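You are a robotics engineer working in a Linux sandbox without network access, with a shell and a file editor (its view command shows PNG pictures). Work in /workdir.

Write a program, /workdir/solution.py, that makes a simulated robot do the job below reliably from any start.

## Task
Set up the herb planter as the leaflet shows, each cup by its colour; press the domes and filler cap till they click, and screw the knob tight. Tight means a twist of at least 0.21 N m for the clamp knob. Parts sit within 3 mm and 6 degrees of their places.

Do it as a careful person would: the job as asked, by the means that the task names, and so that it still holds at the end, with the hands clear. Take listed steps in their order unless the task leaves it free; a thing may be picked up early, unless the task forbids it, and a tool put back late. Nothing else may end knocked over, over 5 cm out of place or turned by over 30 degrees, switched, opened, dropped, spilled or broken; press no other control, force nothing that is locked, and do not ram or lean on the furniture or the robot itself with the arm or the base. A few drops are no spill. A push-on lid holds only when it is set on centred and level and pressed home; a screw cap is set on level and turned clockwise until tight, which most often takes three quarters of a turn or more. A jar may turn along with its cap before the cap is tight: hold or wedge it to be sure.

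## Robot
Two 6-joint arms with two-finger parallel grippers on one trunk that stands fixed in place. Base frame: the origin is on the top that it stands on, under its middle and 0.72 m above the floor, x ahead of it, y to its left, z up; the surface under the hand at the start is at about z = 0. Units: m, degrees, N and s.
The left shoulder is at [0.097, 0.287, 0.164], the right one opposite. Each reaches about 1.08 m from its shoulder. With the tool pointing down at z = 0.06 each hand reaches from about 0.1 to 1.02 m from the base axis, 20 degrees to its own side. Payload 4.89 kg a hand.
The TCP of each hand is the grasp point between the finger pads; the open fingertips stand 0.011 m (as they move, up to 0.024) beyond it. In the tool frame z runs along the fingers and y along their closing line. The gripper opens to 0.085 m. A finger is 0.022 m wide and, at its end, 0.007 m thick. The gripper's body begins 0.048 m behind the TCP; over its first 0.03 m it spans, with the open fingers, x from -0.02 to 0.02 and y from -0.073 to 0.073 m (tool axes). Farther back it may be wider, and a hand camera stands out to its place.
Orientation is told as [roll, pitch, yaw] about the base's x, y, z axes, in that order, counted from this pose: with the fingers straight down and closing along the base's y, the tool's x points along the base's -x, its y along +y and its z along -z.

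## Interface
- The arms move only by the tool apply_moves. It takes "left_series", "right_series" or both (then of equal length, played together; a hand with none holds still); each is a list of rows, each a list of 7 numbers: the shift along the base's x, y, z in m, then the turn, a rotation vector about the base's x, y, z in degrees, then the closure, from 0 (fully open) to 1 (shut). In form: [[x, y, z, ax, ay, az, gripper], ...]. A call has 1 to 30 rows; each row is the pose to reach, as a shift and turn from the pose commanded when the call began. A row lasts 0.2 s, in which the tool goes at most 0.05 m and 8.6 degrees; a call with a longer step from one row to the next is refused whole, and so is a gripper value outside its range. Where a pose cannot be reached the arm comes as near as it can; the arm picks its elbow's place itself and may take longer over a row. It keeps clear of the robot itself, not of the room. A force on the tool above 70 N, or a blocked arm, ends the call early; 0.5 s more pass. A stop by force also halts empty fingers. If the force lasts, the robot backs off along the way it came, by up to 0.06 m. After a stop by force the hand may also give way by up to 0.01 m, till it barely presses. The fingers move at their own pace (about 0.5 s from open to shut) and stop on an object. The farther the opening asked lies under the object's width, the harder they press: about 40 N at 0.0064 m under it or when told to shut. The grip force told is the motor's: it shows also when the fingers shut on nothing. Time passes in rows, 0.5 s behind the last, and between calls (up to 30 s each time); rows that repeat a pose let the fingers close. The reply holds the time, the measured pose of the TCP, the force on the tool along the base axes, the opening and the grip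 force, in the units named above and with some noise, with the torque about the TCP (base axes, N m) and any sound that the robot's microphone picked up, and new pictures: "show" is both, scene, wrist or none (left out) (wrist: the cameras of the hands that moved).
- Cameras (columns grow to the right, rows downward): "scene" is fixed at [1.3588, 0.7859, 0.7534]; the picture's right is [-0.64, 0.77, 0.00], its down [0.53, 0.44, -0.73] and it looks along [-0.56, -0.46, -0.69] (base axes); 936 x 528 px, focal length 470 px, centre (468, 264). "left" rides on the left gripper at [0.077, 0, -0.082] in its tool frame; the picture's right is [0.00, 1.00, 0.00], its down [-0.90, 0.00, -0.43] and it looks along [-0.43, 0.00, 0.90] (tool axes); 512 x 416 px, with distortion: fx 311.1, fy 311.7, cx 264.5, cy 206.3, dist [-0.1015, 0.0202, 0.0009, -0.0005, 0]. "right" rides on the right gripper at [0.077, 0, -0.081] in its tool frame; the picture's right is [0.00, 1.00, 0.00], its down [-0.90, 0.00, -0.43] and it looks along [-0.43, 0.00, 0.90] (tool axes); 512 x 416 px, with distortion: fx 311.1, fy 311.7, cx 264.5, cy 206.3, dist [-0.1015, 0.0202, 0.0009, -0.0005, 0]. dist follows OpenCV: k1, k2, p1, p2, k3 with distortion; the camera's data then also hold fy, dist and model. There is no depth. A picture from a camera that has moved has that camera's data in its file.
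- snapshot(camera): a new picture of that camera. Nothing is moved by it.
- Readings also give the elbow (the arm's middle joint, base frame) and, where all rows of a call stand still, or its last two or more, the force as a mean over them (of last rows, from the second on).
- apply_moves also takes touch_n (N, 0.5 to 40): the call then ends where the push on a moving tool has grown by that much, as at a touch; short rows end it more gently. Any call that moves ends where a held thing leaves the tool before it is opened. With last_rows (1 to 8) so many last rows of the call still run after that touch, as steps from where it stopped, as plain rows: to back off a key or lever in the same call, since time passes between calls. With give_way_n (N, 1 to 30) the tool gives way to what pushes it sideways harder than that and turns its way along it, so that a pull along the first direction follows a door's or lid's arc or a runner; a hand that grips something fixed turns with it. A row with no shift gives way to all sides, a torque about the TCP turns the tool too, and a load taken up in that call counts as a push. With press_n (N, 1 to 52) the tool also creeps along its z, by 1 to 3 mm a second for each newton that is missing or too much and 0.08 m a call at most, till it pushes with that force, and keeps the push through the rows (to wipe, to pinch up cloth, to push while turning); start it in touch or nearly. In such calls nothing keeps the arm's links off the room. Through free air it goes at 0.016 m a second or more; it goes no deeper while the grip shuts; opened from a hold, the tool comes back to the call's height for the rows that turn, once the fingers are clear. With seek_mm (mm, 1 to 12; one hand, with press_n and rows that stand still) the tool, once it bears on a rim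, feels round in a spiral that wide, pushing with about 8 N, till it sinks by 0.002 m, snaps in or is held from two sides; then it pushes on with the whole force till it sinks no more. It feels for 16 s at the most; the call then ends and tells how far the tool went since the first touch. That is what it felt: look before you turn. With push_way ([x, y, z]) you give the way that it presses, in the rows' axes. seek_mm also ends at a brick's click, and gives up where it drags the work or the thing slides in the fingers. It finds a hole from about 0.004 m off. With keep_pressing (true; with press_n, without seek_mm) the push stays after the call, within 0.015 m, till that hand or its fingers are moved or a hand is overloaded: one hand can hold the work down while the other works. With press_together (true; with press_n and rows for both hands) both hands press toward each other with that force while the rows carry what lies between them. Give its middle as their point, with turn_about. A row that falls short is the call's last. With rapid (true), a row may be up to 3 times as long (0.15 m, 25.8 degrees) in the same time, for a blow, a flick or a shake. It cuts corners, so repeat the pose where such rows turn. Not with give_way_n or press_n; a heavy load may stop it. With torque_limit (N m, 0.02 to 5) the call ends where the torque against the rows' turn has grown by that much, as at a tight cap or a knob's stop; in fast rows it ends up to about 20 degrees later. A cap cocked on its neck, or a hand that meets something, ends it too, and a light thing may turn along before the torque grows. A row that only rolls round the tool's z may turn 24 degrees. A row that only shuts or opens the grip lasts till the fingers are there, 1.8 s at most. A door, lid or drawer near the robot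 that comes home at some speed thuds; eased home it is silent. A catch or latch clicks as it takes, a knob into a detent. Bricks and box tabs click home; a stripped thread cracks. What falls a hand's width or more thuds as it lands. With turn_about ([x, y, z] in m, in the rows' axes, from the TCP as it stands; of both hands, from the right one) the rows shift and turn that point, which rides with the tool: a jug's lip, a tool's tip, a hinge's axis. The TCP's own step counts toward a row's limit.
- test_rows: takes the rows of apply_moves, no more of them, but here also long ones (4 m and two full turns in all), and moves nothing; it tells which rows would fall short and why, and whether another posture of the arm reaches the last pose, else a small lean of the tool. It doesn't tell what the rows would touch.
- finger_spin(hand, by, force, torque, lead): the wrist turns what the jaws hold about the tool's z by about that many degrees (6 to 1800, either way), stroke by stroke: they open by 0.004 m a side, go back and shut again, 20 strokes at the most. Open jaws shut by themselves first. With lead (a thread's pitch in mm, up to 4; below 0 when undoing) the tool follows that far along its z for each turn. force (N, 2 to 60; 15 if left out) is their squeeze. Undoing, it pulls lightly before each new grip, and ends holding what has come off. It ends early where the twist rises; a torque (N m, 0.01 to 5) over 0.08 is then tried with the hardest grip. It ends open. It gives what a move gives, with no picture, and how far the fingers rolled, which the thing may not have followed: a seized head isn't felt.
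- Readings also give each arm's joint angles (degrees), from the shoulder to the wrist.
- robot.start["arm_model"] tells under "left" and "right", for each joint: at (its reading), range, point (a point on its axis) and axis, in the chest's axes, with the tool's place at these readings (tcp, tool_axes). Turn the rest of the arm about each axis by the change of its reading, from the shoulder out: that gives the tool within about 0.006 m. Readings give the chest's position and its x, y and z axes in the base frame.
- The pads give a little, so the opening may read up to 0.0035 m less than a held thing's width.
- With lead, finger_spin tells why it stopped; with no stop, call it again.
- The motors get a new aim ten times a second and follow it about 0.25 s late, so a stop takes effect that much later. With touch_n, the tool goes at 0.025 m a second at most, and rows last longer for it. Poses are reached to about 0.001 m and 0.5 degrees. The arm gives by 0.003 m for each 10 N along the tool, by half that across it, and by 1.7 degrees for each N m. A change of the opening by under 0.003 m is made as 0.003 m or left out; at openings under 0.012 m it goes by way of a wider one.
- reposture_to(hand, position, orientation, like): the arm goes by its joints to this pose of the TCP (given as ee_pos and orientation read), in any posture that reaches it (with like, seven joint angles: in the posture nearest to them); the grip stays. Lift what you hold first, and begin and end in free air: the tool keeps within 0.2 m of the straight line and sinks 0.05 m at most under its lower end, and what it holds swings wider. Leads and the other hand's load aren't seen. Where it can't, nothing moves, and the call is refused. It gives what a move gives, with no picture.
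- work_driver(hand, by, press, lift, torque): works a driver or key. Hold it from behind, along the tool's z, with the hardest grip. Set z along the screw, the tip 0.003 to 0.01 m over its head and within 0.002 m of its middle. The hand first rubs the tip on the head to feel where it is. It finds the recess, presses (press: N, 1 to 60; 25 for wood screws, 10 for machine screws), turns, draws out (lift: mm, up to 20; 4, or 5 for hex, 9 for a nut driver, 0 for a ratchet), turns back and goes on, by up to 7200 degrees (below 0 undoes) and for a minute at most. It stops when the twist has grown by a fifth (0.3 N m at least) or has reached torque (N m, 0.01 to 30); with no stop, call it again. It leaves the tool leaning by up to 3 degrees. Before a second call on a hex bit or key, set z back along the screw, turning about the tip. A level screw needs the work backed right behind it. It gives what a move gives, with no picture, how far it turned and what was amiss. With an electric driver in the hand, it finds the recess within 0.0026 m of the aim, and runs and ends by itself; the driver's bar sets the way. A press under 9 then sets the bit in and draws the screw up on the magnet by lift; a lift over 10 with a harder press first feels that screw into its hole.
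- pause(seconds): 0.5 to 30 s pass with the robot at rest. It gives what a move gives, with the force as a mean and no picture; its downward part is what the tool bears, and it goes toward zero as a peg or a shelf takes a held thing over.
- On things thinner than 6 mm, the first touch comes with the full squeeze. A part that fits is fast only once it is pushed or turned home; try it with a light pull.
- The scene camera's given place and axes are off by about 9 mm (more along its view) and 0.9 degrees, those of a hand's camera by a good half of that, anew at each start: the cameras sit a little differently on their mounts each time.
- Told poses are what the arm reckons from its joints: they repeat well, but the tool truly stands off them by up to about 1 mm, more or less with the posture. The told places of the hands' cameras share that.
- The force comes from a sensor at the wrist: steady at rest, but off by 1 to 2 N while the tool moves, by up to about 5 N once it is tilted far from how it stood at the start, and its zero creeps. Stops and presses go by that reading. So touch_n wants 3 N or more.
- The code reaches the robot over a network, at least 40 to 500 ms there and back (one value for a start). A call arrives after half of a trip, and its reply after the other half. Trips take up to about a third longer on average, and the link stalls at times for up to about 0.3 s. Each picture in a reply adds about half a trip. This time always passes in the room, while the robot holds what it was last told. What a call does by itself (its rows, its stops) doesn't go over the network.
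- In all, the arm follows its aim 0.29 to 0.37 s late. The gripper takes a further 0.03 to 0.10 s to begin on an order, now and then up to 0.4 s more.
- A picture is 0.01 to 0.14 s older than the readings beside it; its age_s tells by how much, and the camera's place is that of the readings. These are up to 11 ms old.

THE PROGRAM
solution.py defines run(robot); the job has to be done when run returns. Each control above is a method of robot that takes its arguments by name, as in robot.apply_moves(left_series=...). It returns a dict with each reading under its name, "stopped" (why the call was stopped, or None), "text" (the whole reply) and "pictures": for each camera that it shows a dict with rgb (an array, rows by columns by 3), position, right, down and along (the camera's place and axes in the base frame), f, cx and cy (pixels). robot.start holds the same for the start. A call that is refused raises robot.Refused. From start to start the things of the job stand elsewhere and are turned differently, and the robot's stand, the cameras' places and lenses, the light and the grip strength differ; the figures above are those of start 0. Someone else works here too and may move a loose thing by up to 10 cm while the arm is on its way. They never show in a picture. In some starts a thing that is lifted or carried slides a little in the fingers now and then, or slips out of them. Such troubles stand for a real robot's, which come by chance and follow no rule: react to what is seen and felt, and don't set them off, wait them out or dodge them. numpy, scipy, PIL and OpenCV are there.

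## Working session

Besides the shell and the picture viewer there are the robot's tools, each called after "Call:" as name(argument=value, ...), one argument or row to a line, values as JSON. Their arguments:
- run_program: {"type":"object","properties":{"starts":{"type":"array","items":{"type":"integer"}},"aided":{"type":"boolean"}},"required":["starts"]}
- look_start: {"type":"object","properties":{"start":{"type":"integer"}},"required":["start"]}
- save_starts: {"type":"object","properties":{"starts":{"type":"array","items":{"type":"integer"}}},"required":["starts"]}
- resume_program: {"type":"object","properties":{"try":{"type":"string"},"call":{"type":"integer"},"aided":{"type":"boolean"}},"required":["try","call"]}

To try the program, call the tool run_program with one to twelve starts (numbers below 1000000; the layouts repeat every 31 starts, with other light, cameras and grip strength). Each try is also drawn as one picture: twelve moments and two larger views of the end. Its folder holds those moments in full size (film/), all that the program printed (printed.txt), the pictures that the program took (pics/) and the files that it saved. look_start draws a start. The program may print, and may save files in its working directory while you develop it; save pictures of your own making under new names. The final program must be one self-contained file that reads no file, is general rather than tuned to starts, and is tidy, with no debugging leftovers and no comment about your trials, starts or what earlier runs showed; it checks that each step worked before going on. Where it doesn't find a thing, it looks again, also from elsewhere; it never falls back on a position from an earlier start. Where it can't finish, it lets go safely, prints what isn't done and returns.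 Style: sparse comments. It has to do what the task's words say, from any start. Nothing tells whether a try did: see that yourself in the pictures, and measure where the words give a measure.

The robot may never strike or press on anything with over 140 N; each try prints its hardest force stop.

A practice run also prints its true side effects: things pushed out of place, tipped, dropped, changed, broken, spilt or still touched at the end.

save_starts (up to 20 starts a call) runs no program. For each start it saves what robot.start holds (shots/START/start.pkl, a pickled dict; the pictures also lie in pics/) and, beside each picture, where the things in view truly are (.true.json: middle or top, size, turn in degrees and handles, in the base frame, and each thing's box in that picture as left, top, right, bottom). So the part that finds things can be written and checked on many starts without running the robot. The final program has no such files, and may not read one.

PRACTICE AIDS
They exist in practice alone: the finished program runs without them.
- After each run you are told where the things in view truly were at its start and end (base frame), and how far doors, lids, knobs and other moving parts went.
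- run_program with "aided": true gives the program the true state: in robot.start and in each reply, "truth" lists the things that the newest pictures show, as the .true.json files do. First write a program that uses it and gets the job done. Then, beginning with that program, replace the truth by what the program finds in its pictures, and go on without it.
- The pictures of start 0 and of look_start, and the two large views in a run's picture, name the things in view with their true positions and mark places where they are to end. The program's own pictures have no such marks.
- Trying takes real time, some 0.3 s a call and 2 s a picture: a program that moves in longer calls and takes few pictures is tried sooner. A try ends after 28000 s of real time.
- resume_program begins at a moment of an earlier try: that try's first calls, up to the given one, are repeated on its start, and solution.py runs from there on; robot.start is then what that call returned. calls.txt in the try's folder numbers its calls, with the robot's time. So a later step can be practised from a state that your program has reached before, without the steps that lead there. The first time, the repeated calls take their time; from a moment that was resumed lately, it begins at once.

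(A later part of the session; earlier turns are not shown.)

View /workdir/v/sc0.png

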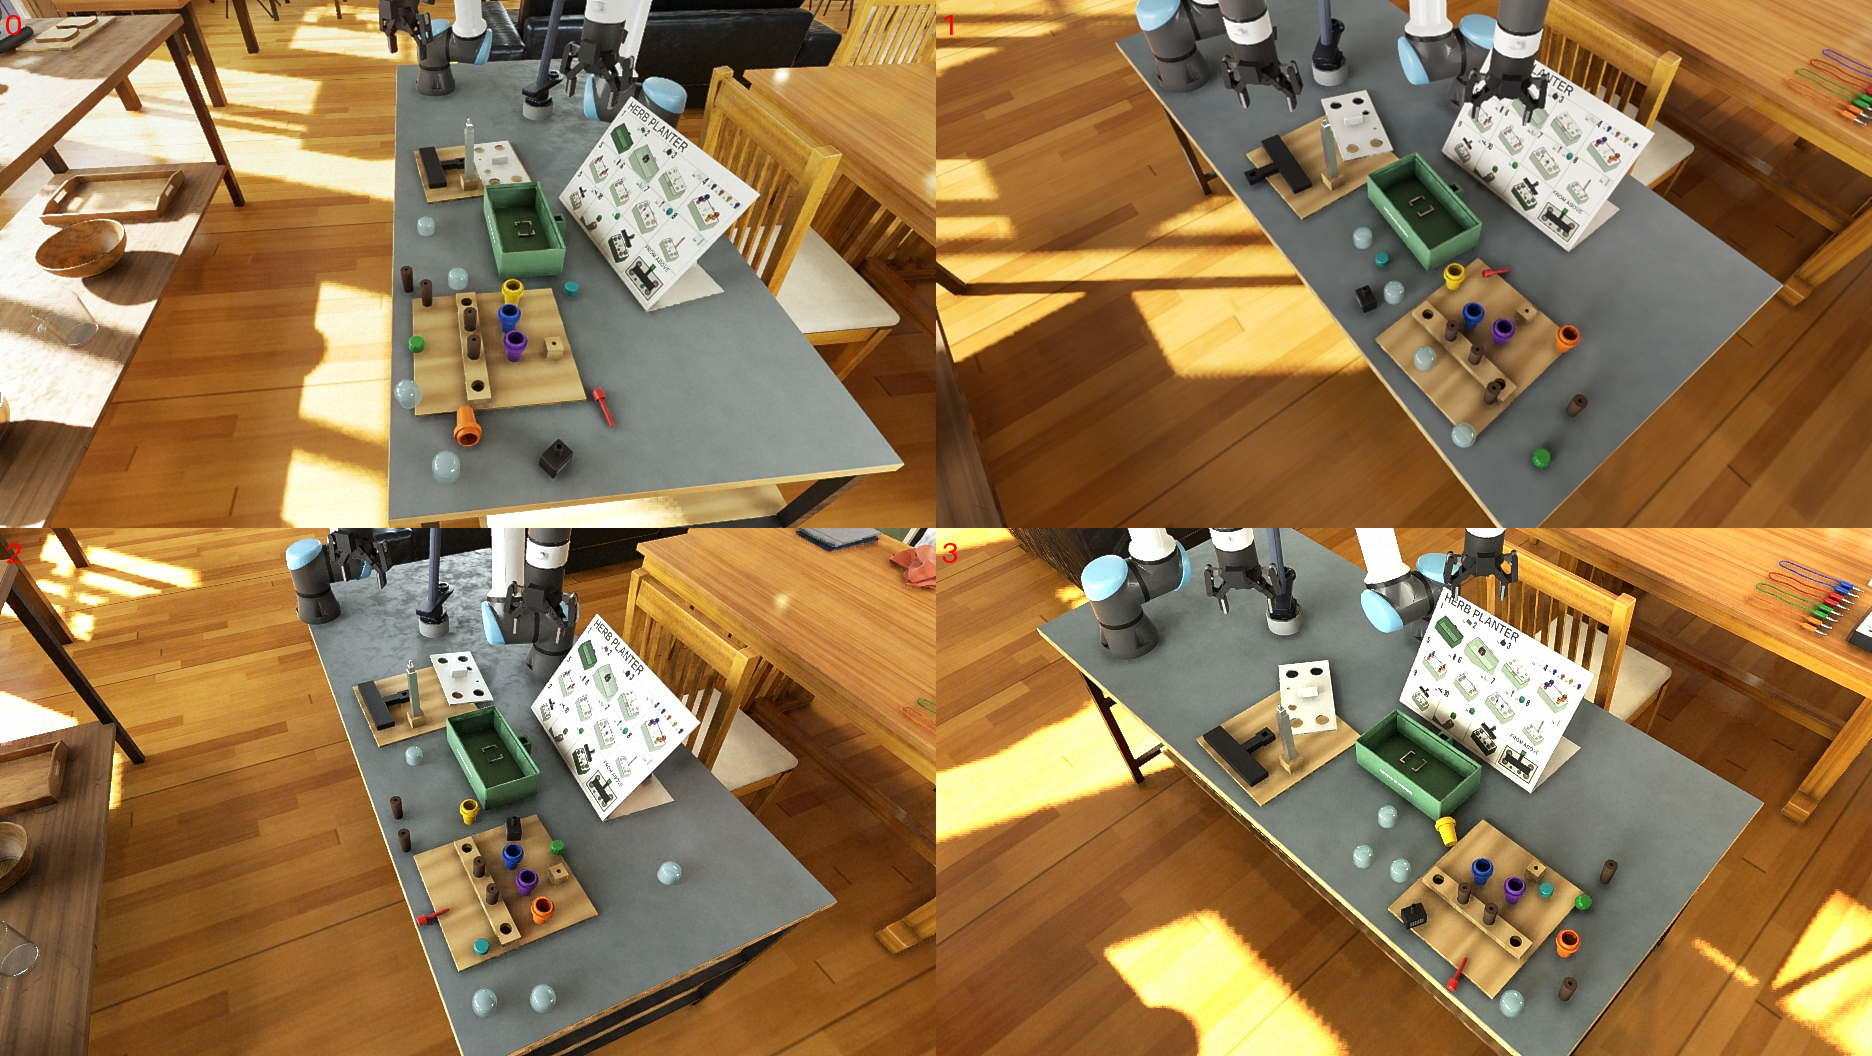

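View /workdir/v/sc4.png

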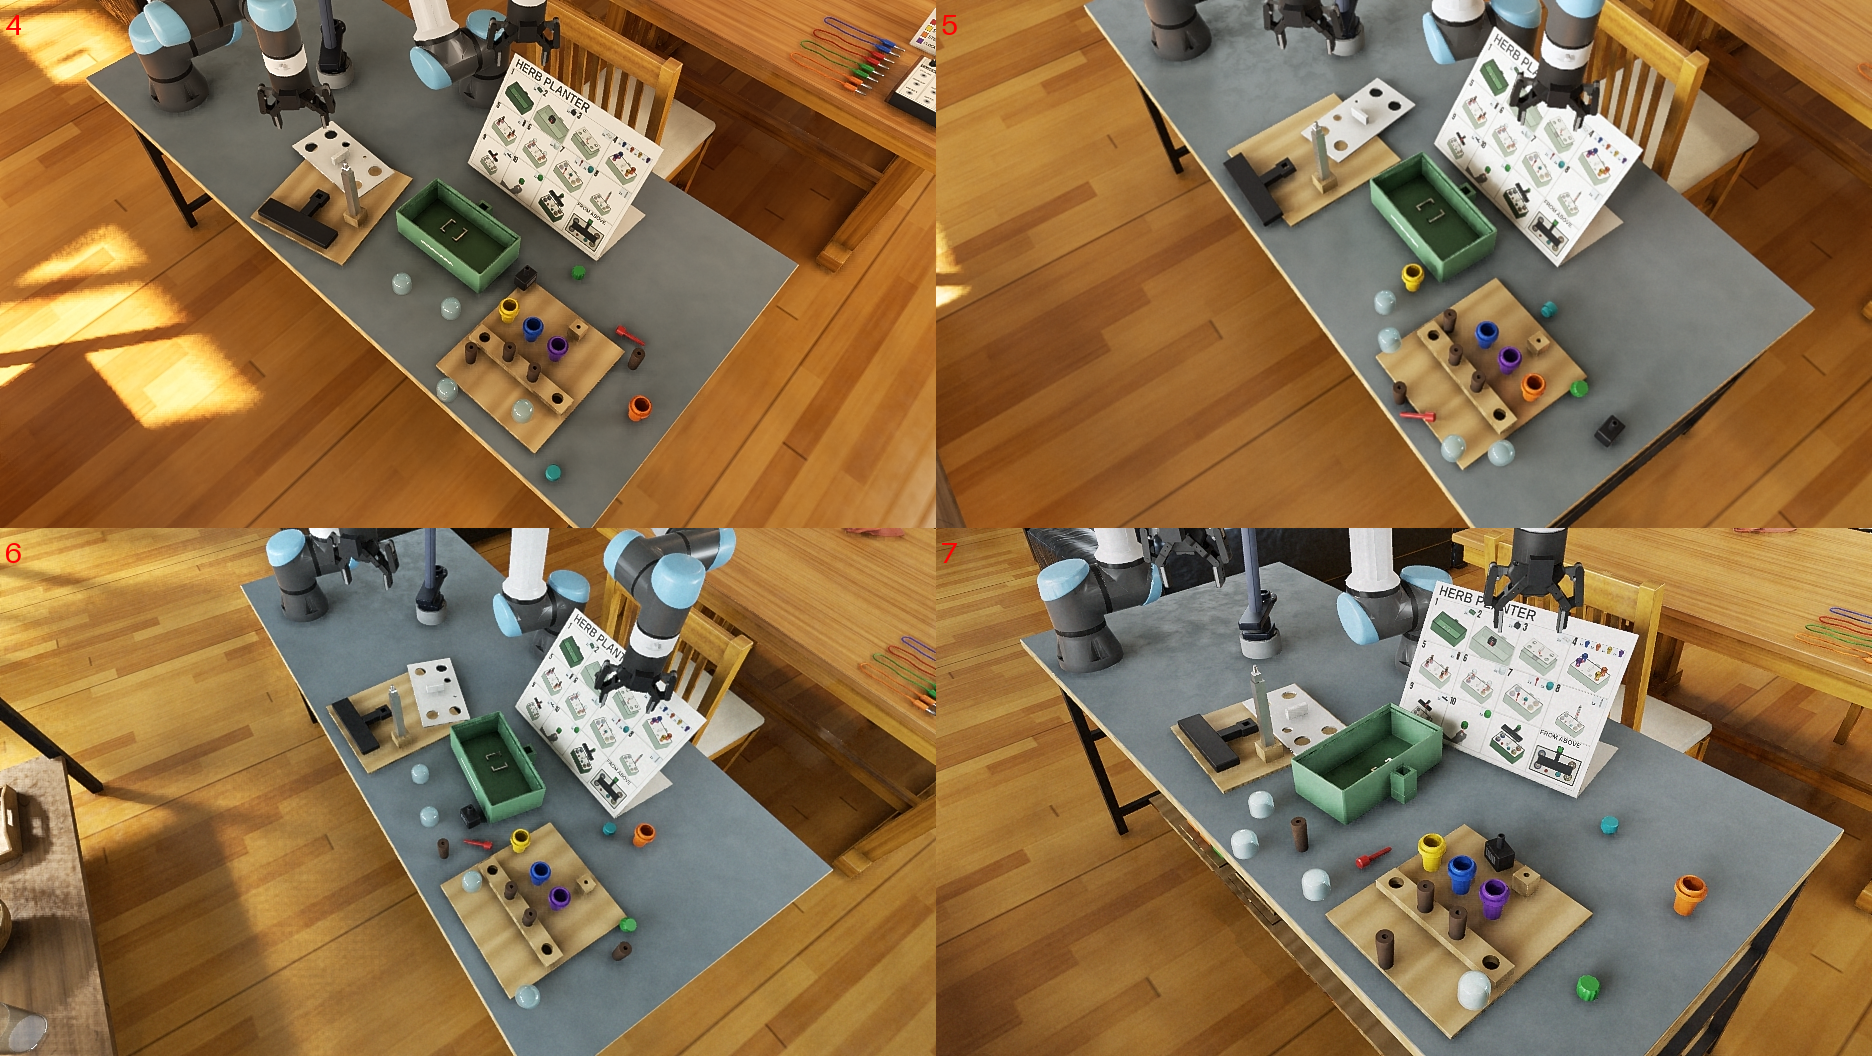

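View /workdir/v/sc8.png

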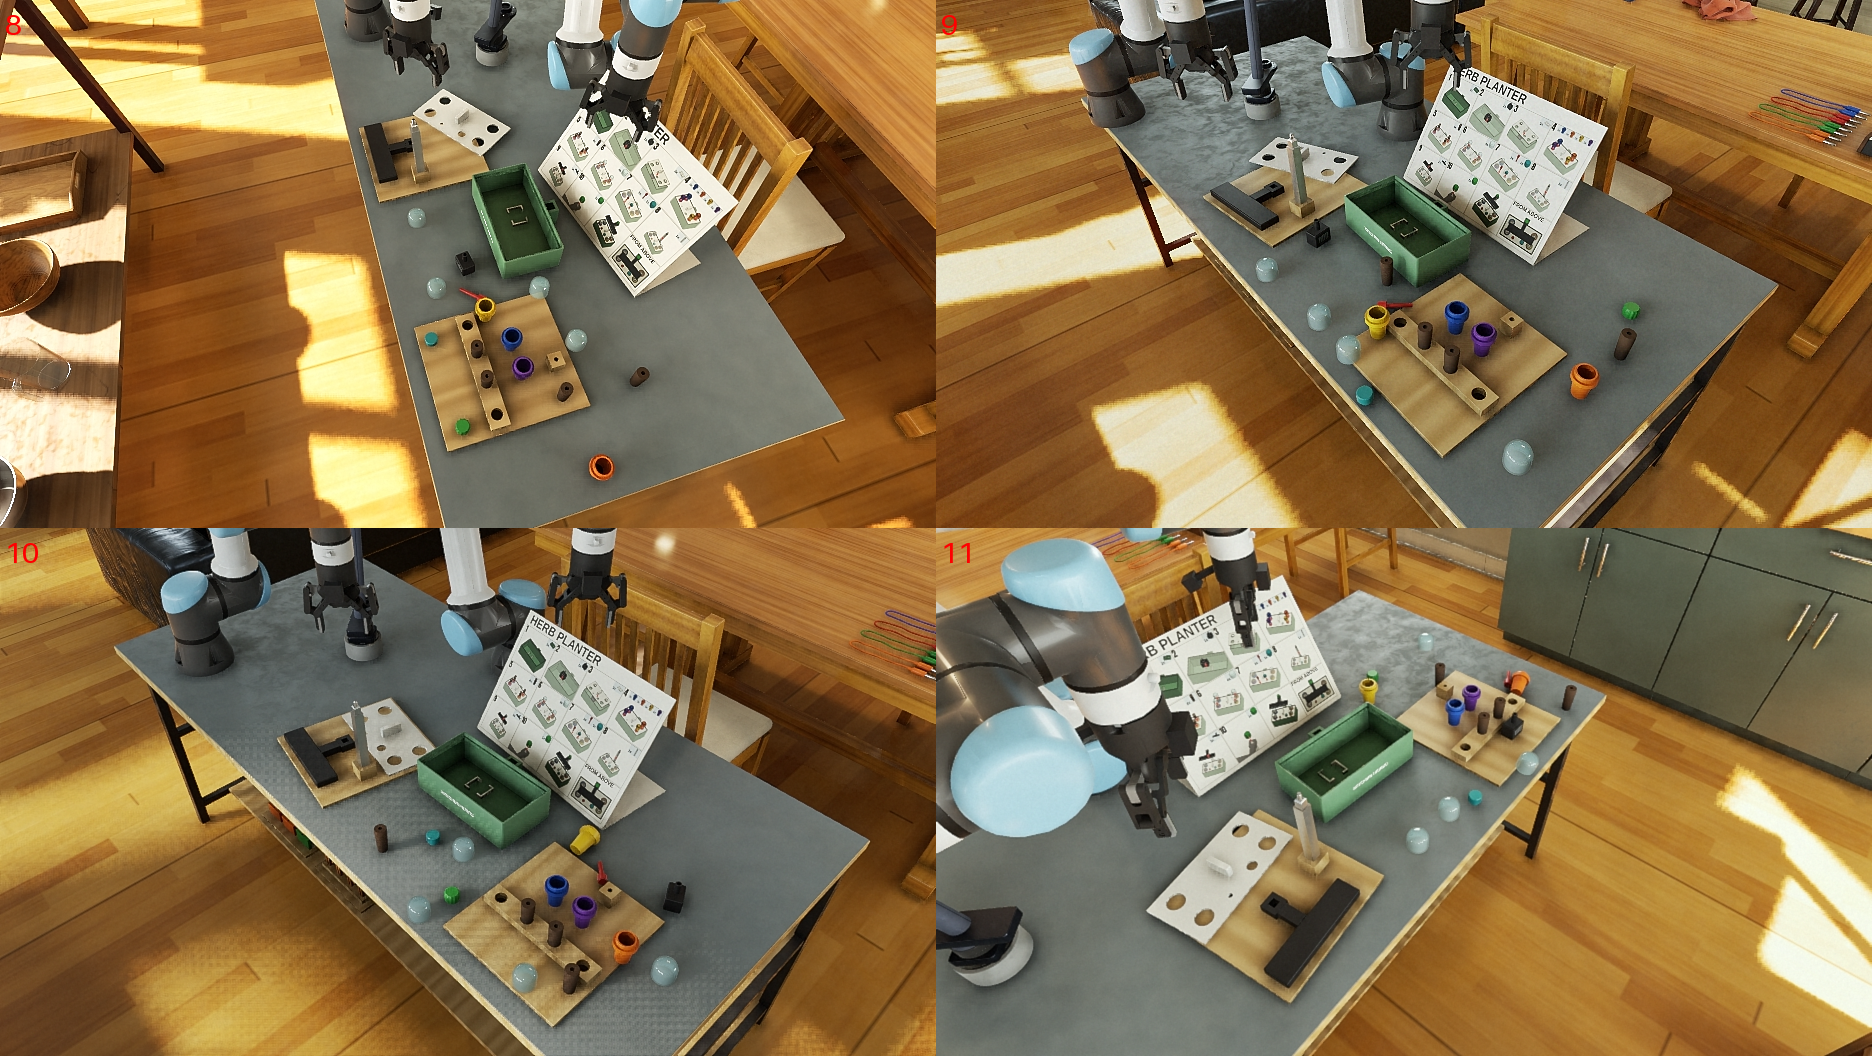

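```bash
cd /workdir; python - <<'E'
import json,pickle,collections
import numpy as np
by=collections.defaultdict(list)
for s in range(31):
    th={}
    for c in ['scene','left','right']:
        for t in json.load(open(f'/workdir/shots/{s}/pics/000_{c}.true.json'))['things']:
            th[(t['name'],tuple(t['centre']))]=t
    for k,t in th.items(): by[t['name']].append((s,t))
for n,l in by.items():
    print(n,len(l), set(tuple(t['size']) for s,t in l), set(k for s,t in l for k in t))
    c=np.array([t['centre'] for s,t in l]); print('   ',c.min(0),c.max(0), 'max r from L base',np.hypot(c[:,0]-.06,c[:,1]-.42).max())
    print('    tilted',[(s,t['tilt'],t['centre'][2]) for s,t in l if t['tilt']>0])
    if n in('planter tank','planter deck','grow lamp','lamp post'): print('    yaw',[int(t['yaw']) for s,t in l])
E
```

```text
planter tank 31 {(0.26, 0.174, 0.08)} {'yaw', 'tilt', 'size', 'box', 'name', 'foot_top_z', 'centre'}
    [0.492 0.304 0.04 ] [0.587 0.483 0.04 ] max r from L base 0.5305186141880414
    tilted []
    yaw [46, 40, 45, 45, 46, 44, 35, -40, 44, 42, 45, 40, -121, 37, 45, 45, 46, 45, 47, 48, 42, 43, 54, 37, 43, 41, 40, 48, 53, 50, -137]
water pump 31 {(0.044, 0.032, 0.058)} {'yaw', 'tilt', 'size', 'box', 'name', 'foot_top_z', 'centre'}
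    [0.514 0.126 0.029] [1.041 0.698 0.037] max r from L base 1.0116175166534038
    tilted [(16, 12, 0.033), (19, 11, 0.033), (20, 15, 0.034)]
planter deck 31 {(0.25, 0.13, 0.03)} {'yaw', 'tilt', 'size', 'box', 'name', 'foot_top_z', 'centre'}
    [0.204 0.039 0.021] [0.399 0.248 0.023] max r from L base 0.4722308757377052
    tilted [(2, 5, 0.022), (12, 3, 0.022), (19, 3, 0.023), (23, 3, 0.022), (24, 5, 0.021), (25, 3, 0.023), (28, 3, 0.023)]
    yaw [52, -155, -142, 7, -137, -35, -153, 39, 78, -109, 34, 56, -57, 55, -167, -125, 34, 164, -120, -51, 56, 38, 35, 136, -127, 89, -131, -125, -32, 42, 135]
purple pod cup 31 {(0.044, 0.044, 0.056)} {'yaw', 'tilt', 'size', 'box', 'name', 'foot_top_z', 'centre'}
    [0.799 0.488 0.036] [0.898 0.63  0.036] max r from L base 0.8597139059012597
    tilted []
seed pellet 124 {(0.026, 0.026, 0.062)} {'yaw', 'tilt', 'size', 'box', 'name', 'foot_top_z', 'centre'}
    [0.642 0.139 0.031] [1.119 0.873 0.039] max r from L base 1.0623262210827706
    tilted []
yellow pod cup 31 {(0.044, 0.044, 0.056)} {'yaw', 'tilt', 'size', 'box', 'name', 'foot_top_z', 'centre'}
    [0.619 0.283 0.018] [0.829 0.739 0.036] max r from L base 0.7693744212020568
    tilted [(3, 78, 0.019), (10, 78, 0.019), (14, 78, 0.018), (17, 44, 0.029), (19, 78, 0.018)]
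orange pod cup 31 {(0.044, 0.044, 0.056)} {'yaw', 'tilt', 'size', 'box', 'name', 'foot_top_z', 'centre'}
    [0.639 0.535 0.018] [1.055 0.863 0.036] max r from L base 1.0029461600704197
    tilted [(0, 78, 0.018), (11, 78, 0.019), (17, 78, 0.019), (18, 78, 0.018), (30, 78, 0.019)]
blue pod cup 31 {(0.044, 0.044, 0.056)} {'yaw', 'tilt', 'size', 'box', 'name', 'foot_top_z', 'centre'}
    [0.751 0.442 0.036] [0.842 0.583 0.036] max r from L base 0.7914196105733038
    tilted []
level stick 31 {(0.018, 0.018, 0.067)} {'yaw', 'tilt', 'size', 'box', 'name', 'foot_top_z', 'centre'}
    [0.599 0.248 0.007] [1.043 0.779 0.015] max r from L base 0.9831469879931484
    tilted [(0, 84, 0.007), (1, 75, 0.012), (2, 95, 0.012), (3, 95, 0.011), (4, 84, 0.007), (5, 74, 0.012), (6, 84, 0.007), (7, 84, 0.007), (8, 84, 0.007), (9, 94, 0.011), (10, 74, 0.012), (11, 84, 0.007), (12, 84, 0.007), (13, 84, 0.007), (14, 84, 0.007), (15, 84, 0.015), (16, 84, 0.007), (17, 84, 0.015), (18, 84, 0.007), (19, 84, 0.007), (20, 84, 0.007), (21, 84, 0.015), (22, 84, 0.007), (23, 84, 0.007), (24, 84, 0.007), (25, 84, 0.007), (26, 84, 0.007), (27, 84, 0.007), (28, 84, 0.007), (29, 84, 0.007), (30, 84, 0.007)]
lamp post 31 {(0.02, 0.02, 0.2)} {'yaw', 'tilt', 'size', 'box', 'name', 'foot_top_z', 'centre'}
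    [0.415 0.051 0.108] [0.552 0.227 0.108] max r from L base 0.6009068147391907
    tilted []
    yaw [52, 45, 46, 41, 58, 47, 46, 39, 45, 52, 34, 52, 44, 54, 47, 53, 34, 50, 45, 36, 56, 38, 48, 44, 51, 45, 52, 49, 45, 51, 50]
grow lamp 31 {(0.2, 0.129, 0.018)} {'yaw', 'tilt', 'size', 'box', 'name', 'foot_top_z', 'centre'}
    [ 0.321 -0.075  0.013] [0.674 0.114 0.022] max r from L base 0.7018518362161633
    tilted [(5, 10, 0.022), (19, 3, 0.013)]
    yaw [52, -141, 46, 41, 58, 42, 46, 39, 45, 52, 34, 52, -126, 54, 47, 53, 34, 50, 45, 45, 56, 38, 48, 55, 51, -178, 52, 49, 45, 51, 50]
clear dome 62 {(0.043, 0.043, 0.036)} {'yaw', 'tilt', 'size', 'box', 'name', 'foot_top_z', 'centre'}
    [0.559 0.112 0.018] [1.128 0.799 0.026] max r from L base 1.0776641406300942
    tilted [(5, 20, 0.024), (11, 13, 0.022), (24, 12, 0.022), (27, 12, 0.022), (28, 15, 0.023)]
```

```bash
cd /workdir; cat > base.py <<'E'
import numpy as np, cv2, pickle
from scipy.spatial.transform import Rotation as Rot
DOWN = np.diag([-1.0, 1.0, -1.0])
def unit(v):
    v=np.asarray(v,float); return v/np.linalg.norm(v)
def rz(d): return Rot.from_euler('z',d,degrees=True).as_matrix()
def rv(v): return Rot.from_rotvec(v,degrees=True).as_matrix()
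def to_R(rpy): return Rot.from_euler('xyz',rpy,degrees=True).as_matrix()@DOWN
def to_rpy(R): return Rot.from_matrix(R@DOWN).as_euler('xyz',degrees=True)
class Cam:
    def __init__(s,p):
        s.rgb=p.get('rgb'); s.pos=np.array(p['position'],float)
        M=np.array([p['right'],p['down'],p['along']],float).T
        u,_,vt=np.linalg.svd(M); s.R=u@vt
        s.K=np.array([[p['f'],0,p['cx']],[0,p.get('fy',p['f']),p['cy']],[0,0,1.]])
        s.dist=np.array(p.get('dist',[0]*5),float)
    def proj(s,P):
        P=np.asarray(P,float); c=(P.reshape(-1,3)-s.pos)@s.R
        x,y=c[:,0]/c[:,2],c[:,1]/c[:,2]; k1,k2,p1,p2,k3=s.dist
        r=x*x+y*y; g=1+k1*r+k2*r*r+k3*r**3
        xd=x*g+2*p1*x*y+p2*(r+2*x*x); yd=y*g+p1*(r+2*y*y)+2*p2*x*y
        return np.stack([xd*s.K[0,0]+s.K[0,2],yd*s.K[1,1]+s.K[1,2]],-1).reshape(P.shape[:-1]+(2,))
    def ray(s,uv):
        uv=np.asarray(uv,float); n=cv2.undistortPointsIter(uv.reshape(-1,1,2),s.K,s.dist,None,None,(3,30,1e-9)).reshape(-1,2)
        return (np.c_[n,np.ones(len(n))]@s.R.T).reshape(uv.shape[:-1]+(3,))
    def at(s,uv,z):
        d=s.ray(uv); return s.pos+d*((z-s.pos[2])/d[...,2])[...,None]
E
python - <<'E'
from base import *
d=pickle.load(open('shots/0/start.pkl','rb'))
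c=Cam(d['pictures']['scene'])
print(c.at([[559,196],[648,310],[723,290],[388,520],[903,466],[397,66]],0.0))
a,b=c.at([[559,196],[648,310]],0.0)
for z in (.18,.2,.22,.24,.26): print(z,c.at([[631,96],[760,194]],z).round(3).tolist())
E
```

```text
[[ 3.70736163e-01  2.97719540e-01  0.00000000e+00]
 [ 6.09134980e-01  6.62286844e-01  0.00000000e+00]
 [ 4.48517569e-01  7.65586260e-01  1.11022302e-16]
 [ 1.24392741e+00  5.37757105e-01  0.00000000e+00]
 [ 6.62844740e-01  1.11738034e+00  0.00000000e+00]
 [-9.37373998e-03 -7.29661514e-01  0.00000000e+00]]
0.18 [[0.05, 0.314, 0.18], [0.331, 0.738, 0.18]]
0.2 [[0.096, 0.33, 0.2], [0.366, 0.74, 0.2]]
0.22 [[0.142, 0.346, 0.22], [0.402, 0.742, 0.22]]
0.24 [[0.187, 0.363, 0.24], [0.438, 0.743, 0.24]]
0.26 [[0.233, 0.379, 0.26], [0.474, 0.745, 0.26]]
```

```bash
cd /workdir; cat > mot.py <<'E'
class Arm:
    def __init__(s,robot,side):
        s.robot=robot; s.side=side; s.r=robot.start; s.grip=0.0
    @property
    def pos(s): return np.array(s.r[s.side+'_ee_pos'])
    @property
    def R(s): return to_R(s.r[s.side+'_orientation'])
    def rows(s,rows,**kw):
        kw.setdefault('show','none')
        s.r=s.robot.apply_moves(**{s.side+'_series':[[float(x) for x in r] for r in rows]},**kw)
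        if s.r['stopped']: print('STOP',s.r['stopped'])
        return s.r
    def go(s,pos=None,R=None,grip=None,step=0.045,hold=0,**kw):
        if grip is not None: s.grip=grip
        pos=s.pos if pos is None else np.array(pos,float); R=s.R if R is None else R
        d=pos-s.pos; w=Rot.from_matrix(R@s.R.T).as_rotvec(degrees=True)
        n=int(max(1,np.ceil(np.linalg.norm(d)/step),np.ceil(np.linalg.norm(w)/8.4)))
        while n>0:
            m=min(n,30-hold); 
            rows=[[*(d*(i+1)/n),*(w*(i+1)/n),s.grip] for i in range(m)]
            s.rows(rows+[rows[-1]]*hold,**kw)
            d=d*(1-m/n); w=w*(1-m/n); n-=m
            if s.r['stopped']: break
        return s.r
    def snap(s,name=None):
        r=s.robot.snapshot(camera=s.side); p=r['pictures'][s.side]
        if name: pickle.dump(dict(p,ee=s.pos,R=s.R),open(name+'.pkl','wb'))
        return Cam(p)
def cam_pose(eye,target,yaw=None):
    z=unit(np.array(target)-eye); x=unit(np.cross(z,[0,0,1])) if yaw is None else rz(yaw)@[0,-1,0]
    x=unit(x-z*(x@z)); C=np.array([x,np.cross(z,x),z]).T
    return C
TC=np.array([[0,1,0],[-0.9023,0,-0.431],[-0.431,0,0.9023]]).T
def tool_for_cam(eye,C):
    R=C@TC.T; return np.array(eye)-R@[0.077,0,-0.082],R
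E
cat base.py mot.py > solution.py; cat >> solution.py <<'E'
def run(robot):
    L=Arm(robot,'left')
    u=unit([.609-.371,.662-.298,0]); n0=np.array([u[1],-u[0],0]); 
    up=unit(-n0*.13+[0,0,.28]); n=np.cross(u,up); br=np.array([.609,.662,0])
    print(n)
    r=robot.test_rows(left_series=[[0.2,0,0,0,0,0,0]]); print(r)
    L.go([.7,.35,.36])
    L.go([.7,.35,.36],rz(146)@DOWN)
    print(L.r['text'])
    k=0
    for a,b,dist in [(.21,.2,.36),(.32,.24,.2),(.21,.24,.2),(.1,.24,.2),(.1,.16,.2),(.21,.16,.2),(.32,.16,.2),(.3,.06,.24),(.2,.06,.24),(.09,.06,.24)]:
        t=br-u*a+up*b
        dirn=unit(n+[0,0,.25 if b>.1 else .7])
        eye=t+dirn*dist
        C=cam_pose(eye,t)
        p,R=tool_for_cam(eye,C)
        L.go(p,R); print(p.round(3),L.pos,L.r['left_joint angles'])
        L.snap('leaf%d'%k); k+=1
E
```

```text
(no output)
```

Call:
run_program(
  starts=[0],
)

```text
start 0: the program ran to its end; ended at 28 s after 23 calls; force stops 0; side effects: none; picture: runs/003_start0/film.png
truly, at the start (base frame, m): planter tank middle [0.583, 0.348, 0.04], turned 46.0 degrees; water pump middle [1.01, 0.69, 0.029], turned -10.0 degrees; planter deck middle [0.365, 0.098, 0.023], turned 52.0 degrees; purple pod cup middle [0.888, 0.524, 0.036], turned 45.0 degrees; seed pellet middle [0.893, 0.307, 0.039], turned 89.0 degrees; yellow pod cup middle [0.782, 0.444, 0.036], turned -34.0 degrees; seed pellet middle [0.895, 0.423, 0.039], turned 45.0 degrees; orange pod cup middle [1.055, 0.546, 0.018], turned -41.0 degrees; seed pellet middle [0.941, 0.47, 0.039], turned 45.0 degrees; blue pod cup middle [0.841, 0.477, 0.036], turned 45.0 degrees; seed pellet middle [0.884, 0.243, 0.031], turned -64.0 degrees; level stick middle [0.876, 0.707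, 0.007], turned -39.0 degrees; lamp post middle [0.502, 0.103, 0.108], turned 52.0 degrees; grow lamp middle [0.471, -0.01, 0.017], turned 52.0 degrees; clear dome middle [0.801, 0.313, 0.018], turned 103.0 degrees; clear dome middle [1.128, 0.564, 0.018], turned -163.0 degrees
truly, at the end (base frame, m): planter tank middle [0.583, 0.348, 0.04], turned 46.0 degrees; water pump middle [1.01, 0.69, 0.029], turned -10.0 degrees; planter deck middle [0.365, 0.098, 0.023], turned 52.0 degrees; purple pod cup middle [0.888, 0.524, 0.036], turned 45.0 degrees; seed pellet middle [0.893, 0.307, 0.039], turned 89.0 degrees; yellow pod cup middle [0.782, 0.444, 0.036], turned -34.0 degrees; seed pellet middle [0.895, 0.423, 0.039], turned 45.0 degrees; orange pod cup middle [1.055, 0.546, 0.018], turned -41.0 degrees; seed pellet middle [0.941, 0.47, 0.039], turned 45.0 degrees; blue pod cup middle [0.841, 0.477, 0.036], turned 45.0 degrees; seed pellet middle [0.884, 0.243, 0.031], turned -64.0 degrees; level stick middle [0.876, 0.707, 0.007], turned -39.0 degrees; lamp post middle [0.502, 0.103, 0.108], turned 52.0 degrees; grow lamp middle [0.471, -0.01, 0.017], turned 52.0 degrees; clear dome middle [0.801, 0.313, 0.018], turned 103.0 degrees; clear dome middle [1.128, 0.564, 0.018], turned -163.0 degrees
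[ 0.75913895 -0.49636008  0.42111131]
{'stopped': None, 'text': 'every row is in reach', 'every row is in reach': '', 'pictures': {}}
time_s: 6.7
left_ee_pos: [0.7, 0.3503, 0.3596]
left_orientation: [0.1, 0.0, 146.3]
left_force: [-0.6, 0.0, -0.1]
left_moment: [-0.01, -0.09, -0.02]
left_gripper_width: 0.0851
left_gripper_force: 0.1
left_joint angles: [-5.8, 19.1, 0.0, 65.6, 84.7, 90.0, 140.5]
left_elbow: [0.1989, 0.4269, 0.5659]
right_ee_pos: [0.5597, -0.0361, 0.3515]
right_orientation: [-0.1, 0.0, 0.0]
right_force: [-0.2, 0.1, -0.1]
right_moment: [-0.02, -0.03, 0.0]
right_gripper_width: 0.0851
right_gripper_force: 0.1
right_joint angles: [25.3, 17.0, 0.0, 69.6, 86.6, 90.1, 25.2]
right_elbow: [0.1692, -0.3608, 0.5699]
left joints allow a turn about the tool's z of: [310.0, -30.0]
chest position: [-0.0001, 0.0002, 0.1639]
chest axes: [[1.0, 0.0, 0.0], [0.0, 1.0, 0.0], [0.0, 0.0, 1.0]]
[0.611 0.41  0.304] [0.6487 0.3841 0.3284] [-10.7, 61.7, 0.0, 1.7, 5.2, 87.4, 47.8]
[0.429 0.398 0.245] [0.4282 0.3977 0.2459] [1.9, 26.5, 0.0, 86.8, 36.0, 120.9, -6.4]
[0.489 0.49  0.245] [0.4889 0.4901 0.2447] [-6.9, 31.9, 0.0, 78.5, 34.8, 128.9, -9.0]
[0.549 0.582 0.245] [0.5488 0.5815 0.2459] [-13.8, 39.6, 0.0, 65.8, 31.0, 135.9, -11.5]
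[0.577 0.563 0.173] [0.578  0.563  0.1722] [-11.8, 47.0, 0.0, 63.7, 36.1, 134.1, -10.6]
[0.517 0.471 0.173] [0.5168 0.4708 0.1734] [-4.7, 39.6, 0.0, 76.9, 40.5, 127.4, -8.4]
[0.457 0.379 0.173] [0.4568 0.3788 0.1732] [3.6, 34.9, 0.0, 85.0, 42.5, 119.2, -6.5]
[0.516 0.364 0.136] [0.5161 0.3654 0.1358] [3.5, 36.5, 0.0, 80.6, 55.4, 116.3, -13.6]
[0.571 0.448 0.136] [0.5702 0.4481 0.1367] [-3.5, 40.6, 0.0, 73.4, 54.9, 122.7, -17.7]
[0.631 0.54  0.136] [0.6307 0.5403 0.1356] [-10.3, 47.9, 0.0, 60.8, 52.1, 128.2, -22.2]
```

```bash
cd /workdir; ls runs/003_start0 runs/003_start0/pics; cat > mont.py <<'E'
import sys,pickle,numpy as np,cv2
def load(f):
    if f.endswith('.pkl'): return pickle.load(open(f,'rb'))['rgb'][...,::-1].copy()
    return cv2.imread(f)
def mont(out,files,cols=3,scale=1.0,labels=None):
    ims=[load(f) if isinstance(f,str) else f for f in files]
    ims=[cv2.resize(i,None,fx=scale,fy=scale,interpolation=cv2.INTER_CUBIC if scale>1 else cv2.INTER_AREA) for i in ims]
    h=max(i.shape[0] for i in ims); w=max(i.shape[1] for i in ims); rows=(len(ims)+cols-1)//cols
    W=np.zeros((rows*h,cols*w,3),np.uint8)
    for k,i in enumerate(ims):
        i=np.ascontiguousarray(i)
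        lab=labels[k] if labels else (files[k].split('/')[-1][:-4] if isinstance(files[k],str) else str(k))
        cv2.putText(i,lab,(3,13),0,0.45,(0,0,255),1)
        W[k//cols*h:k//cols*h+i.shape[0],k%cols*w:k%cols*w+i.shape[1]]=i
    cv2.imwrite(out,W)
if __name__=='__main__': mont(sys.argv[1],sys.argv[4:],int(sys.argv[2]),float(sys.argv[3]))
E
python mont.py v/a.png 2 1.8 runs/003_start0/leaf{1,2,3,4}.pkl;python mont.py v/b.png 2 1.8 runs/003_start0/leaf{5,6,7,9}.pkl
```

```text
runs/003_start0:
calls.txt
film
film.png
leaf0.pkl
leaf1.pkl
leaf2.pkl
leaf3.pkl
leaf4.pkl
leaf5.pkl
leaf6.pkl
leaf7.pkl
leaf8.pkl
leaf9.pkl
pics
printed.txt
solution.py

runs/003_start0/pics:
000_left.json
000_left.png
000_right.json
000_right.png
000_scene.json
000_scene.png
006_left.json
006_left.png
009_left.json
009_left.png
011_left.json
011_left.png
013_left.json
013_left.png
016_left.json
016_left.png
018_left.json
018_left.png
020_left.json
020_left.png
023_left.json
023_left.png
025_left.json
025_left.png
027_left.json
027_left.png
```

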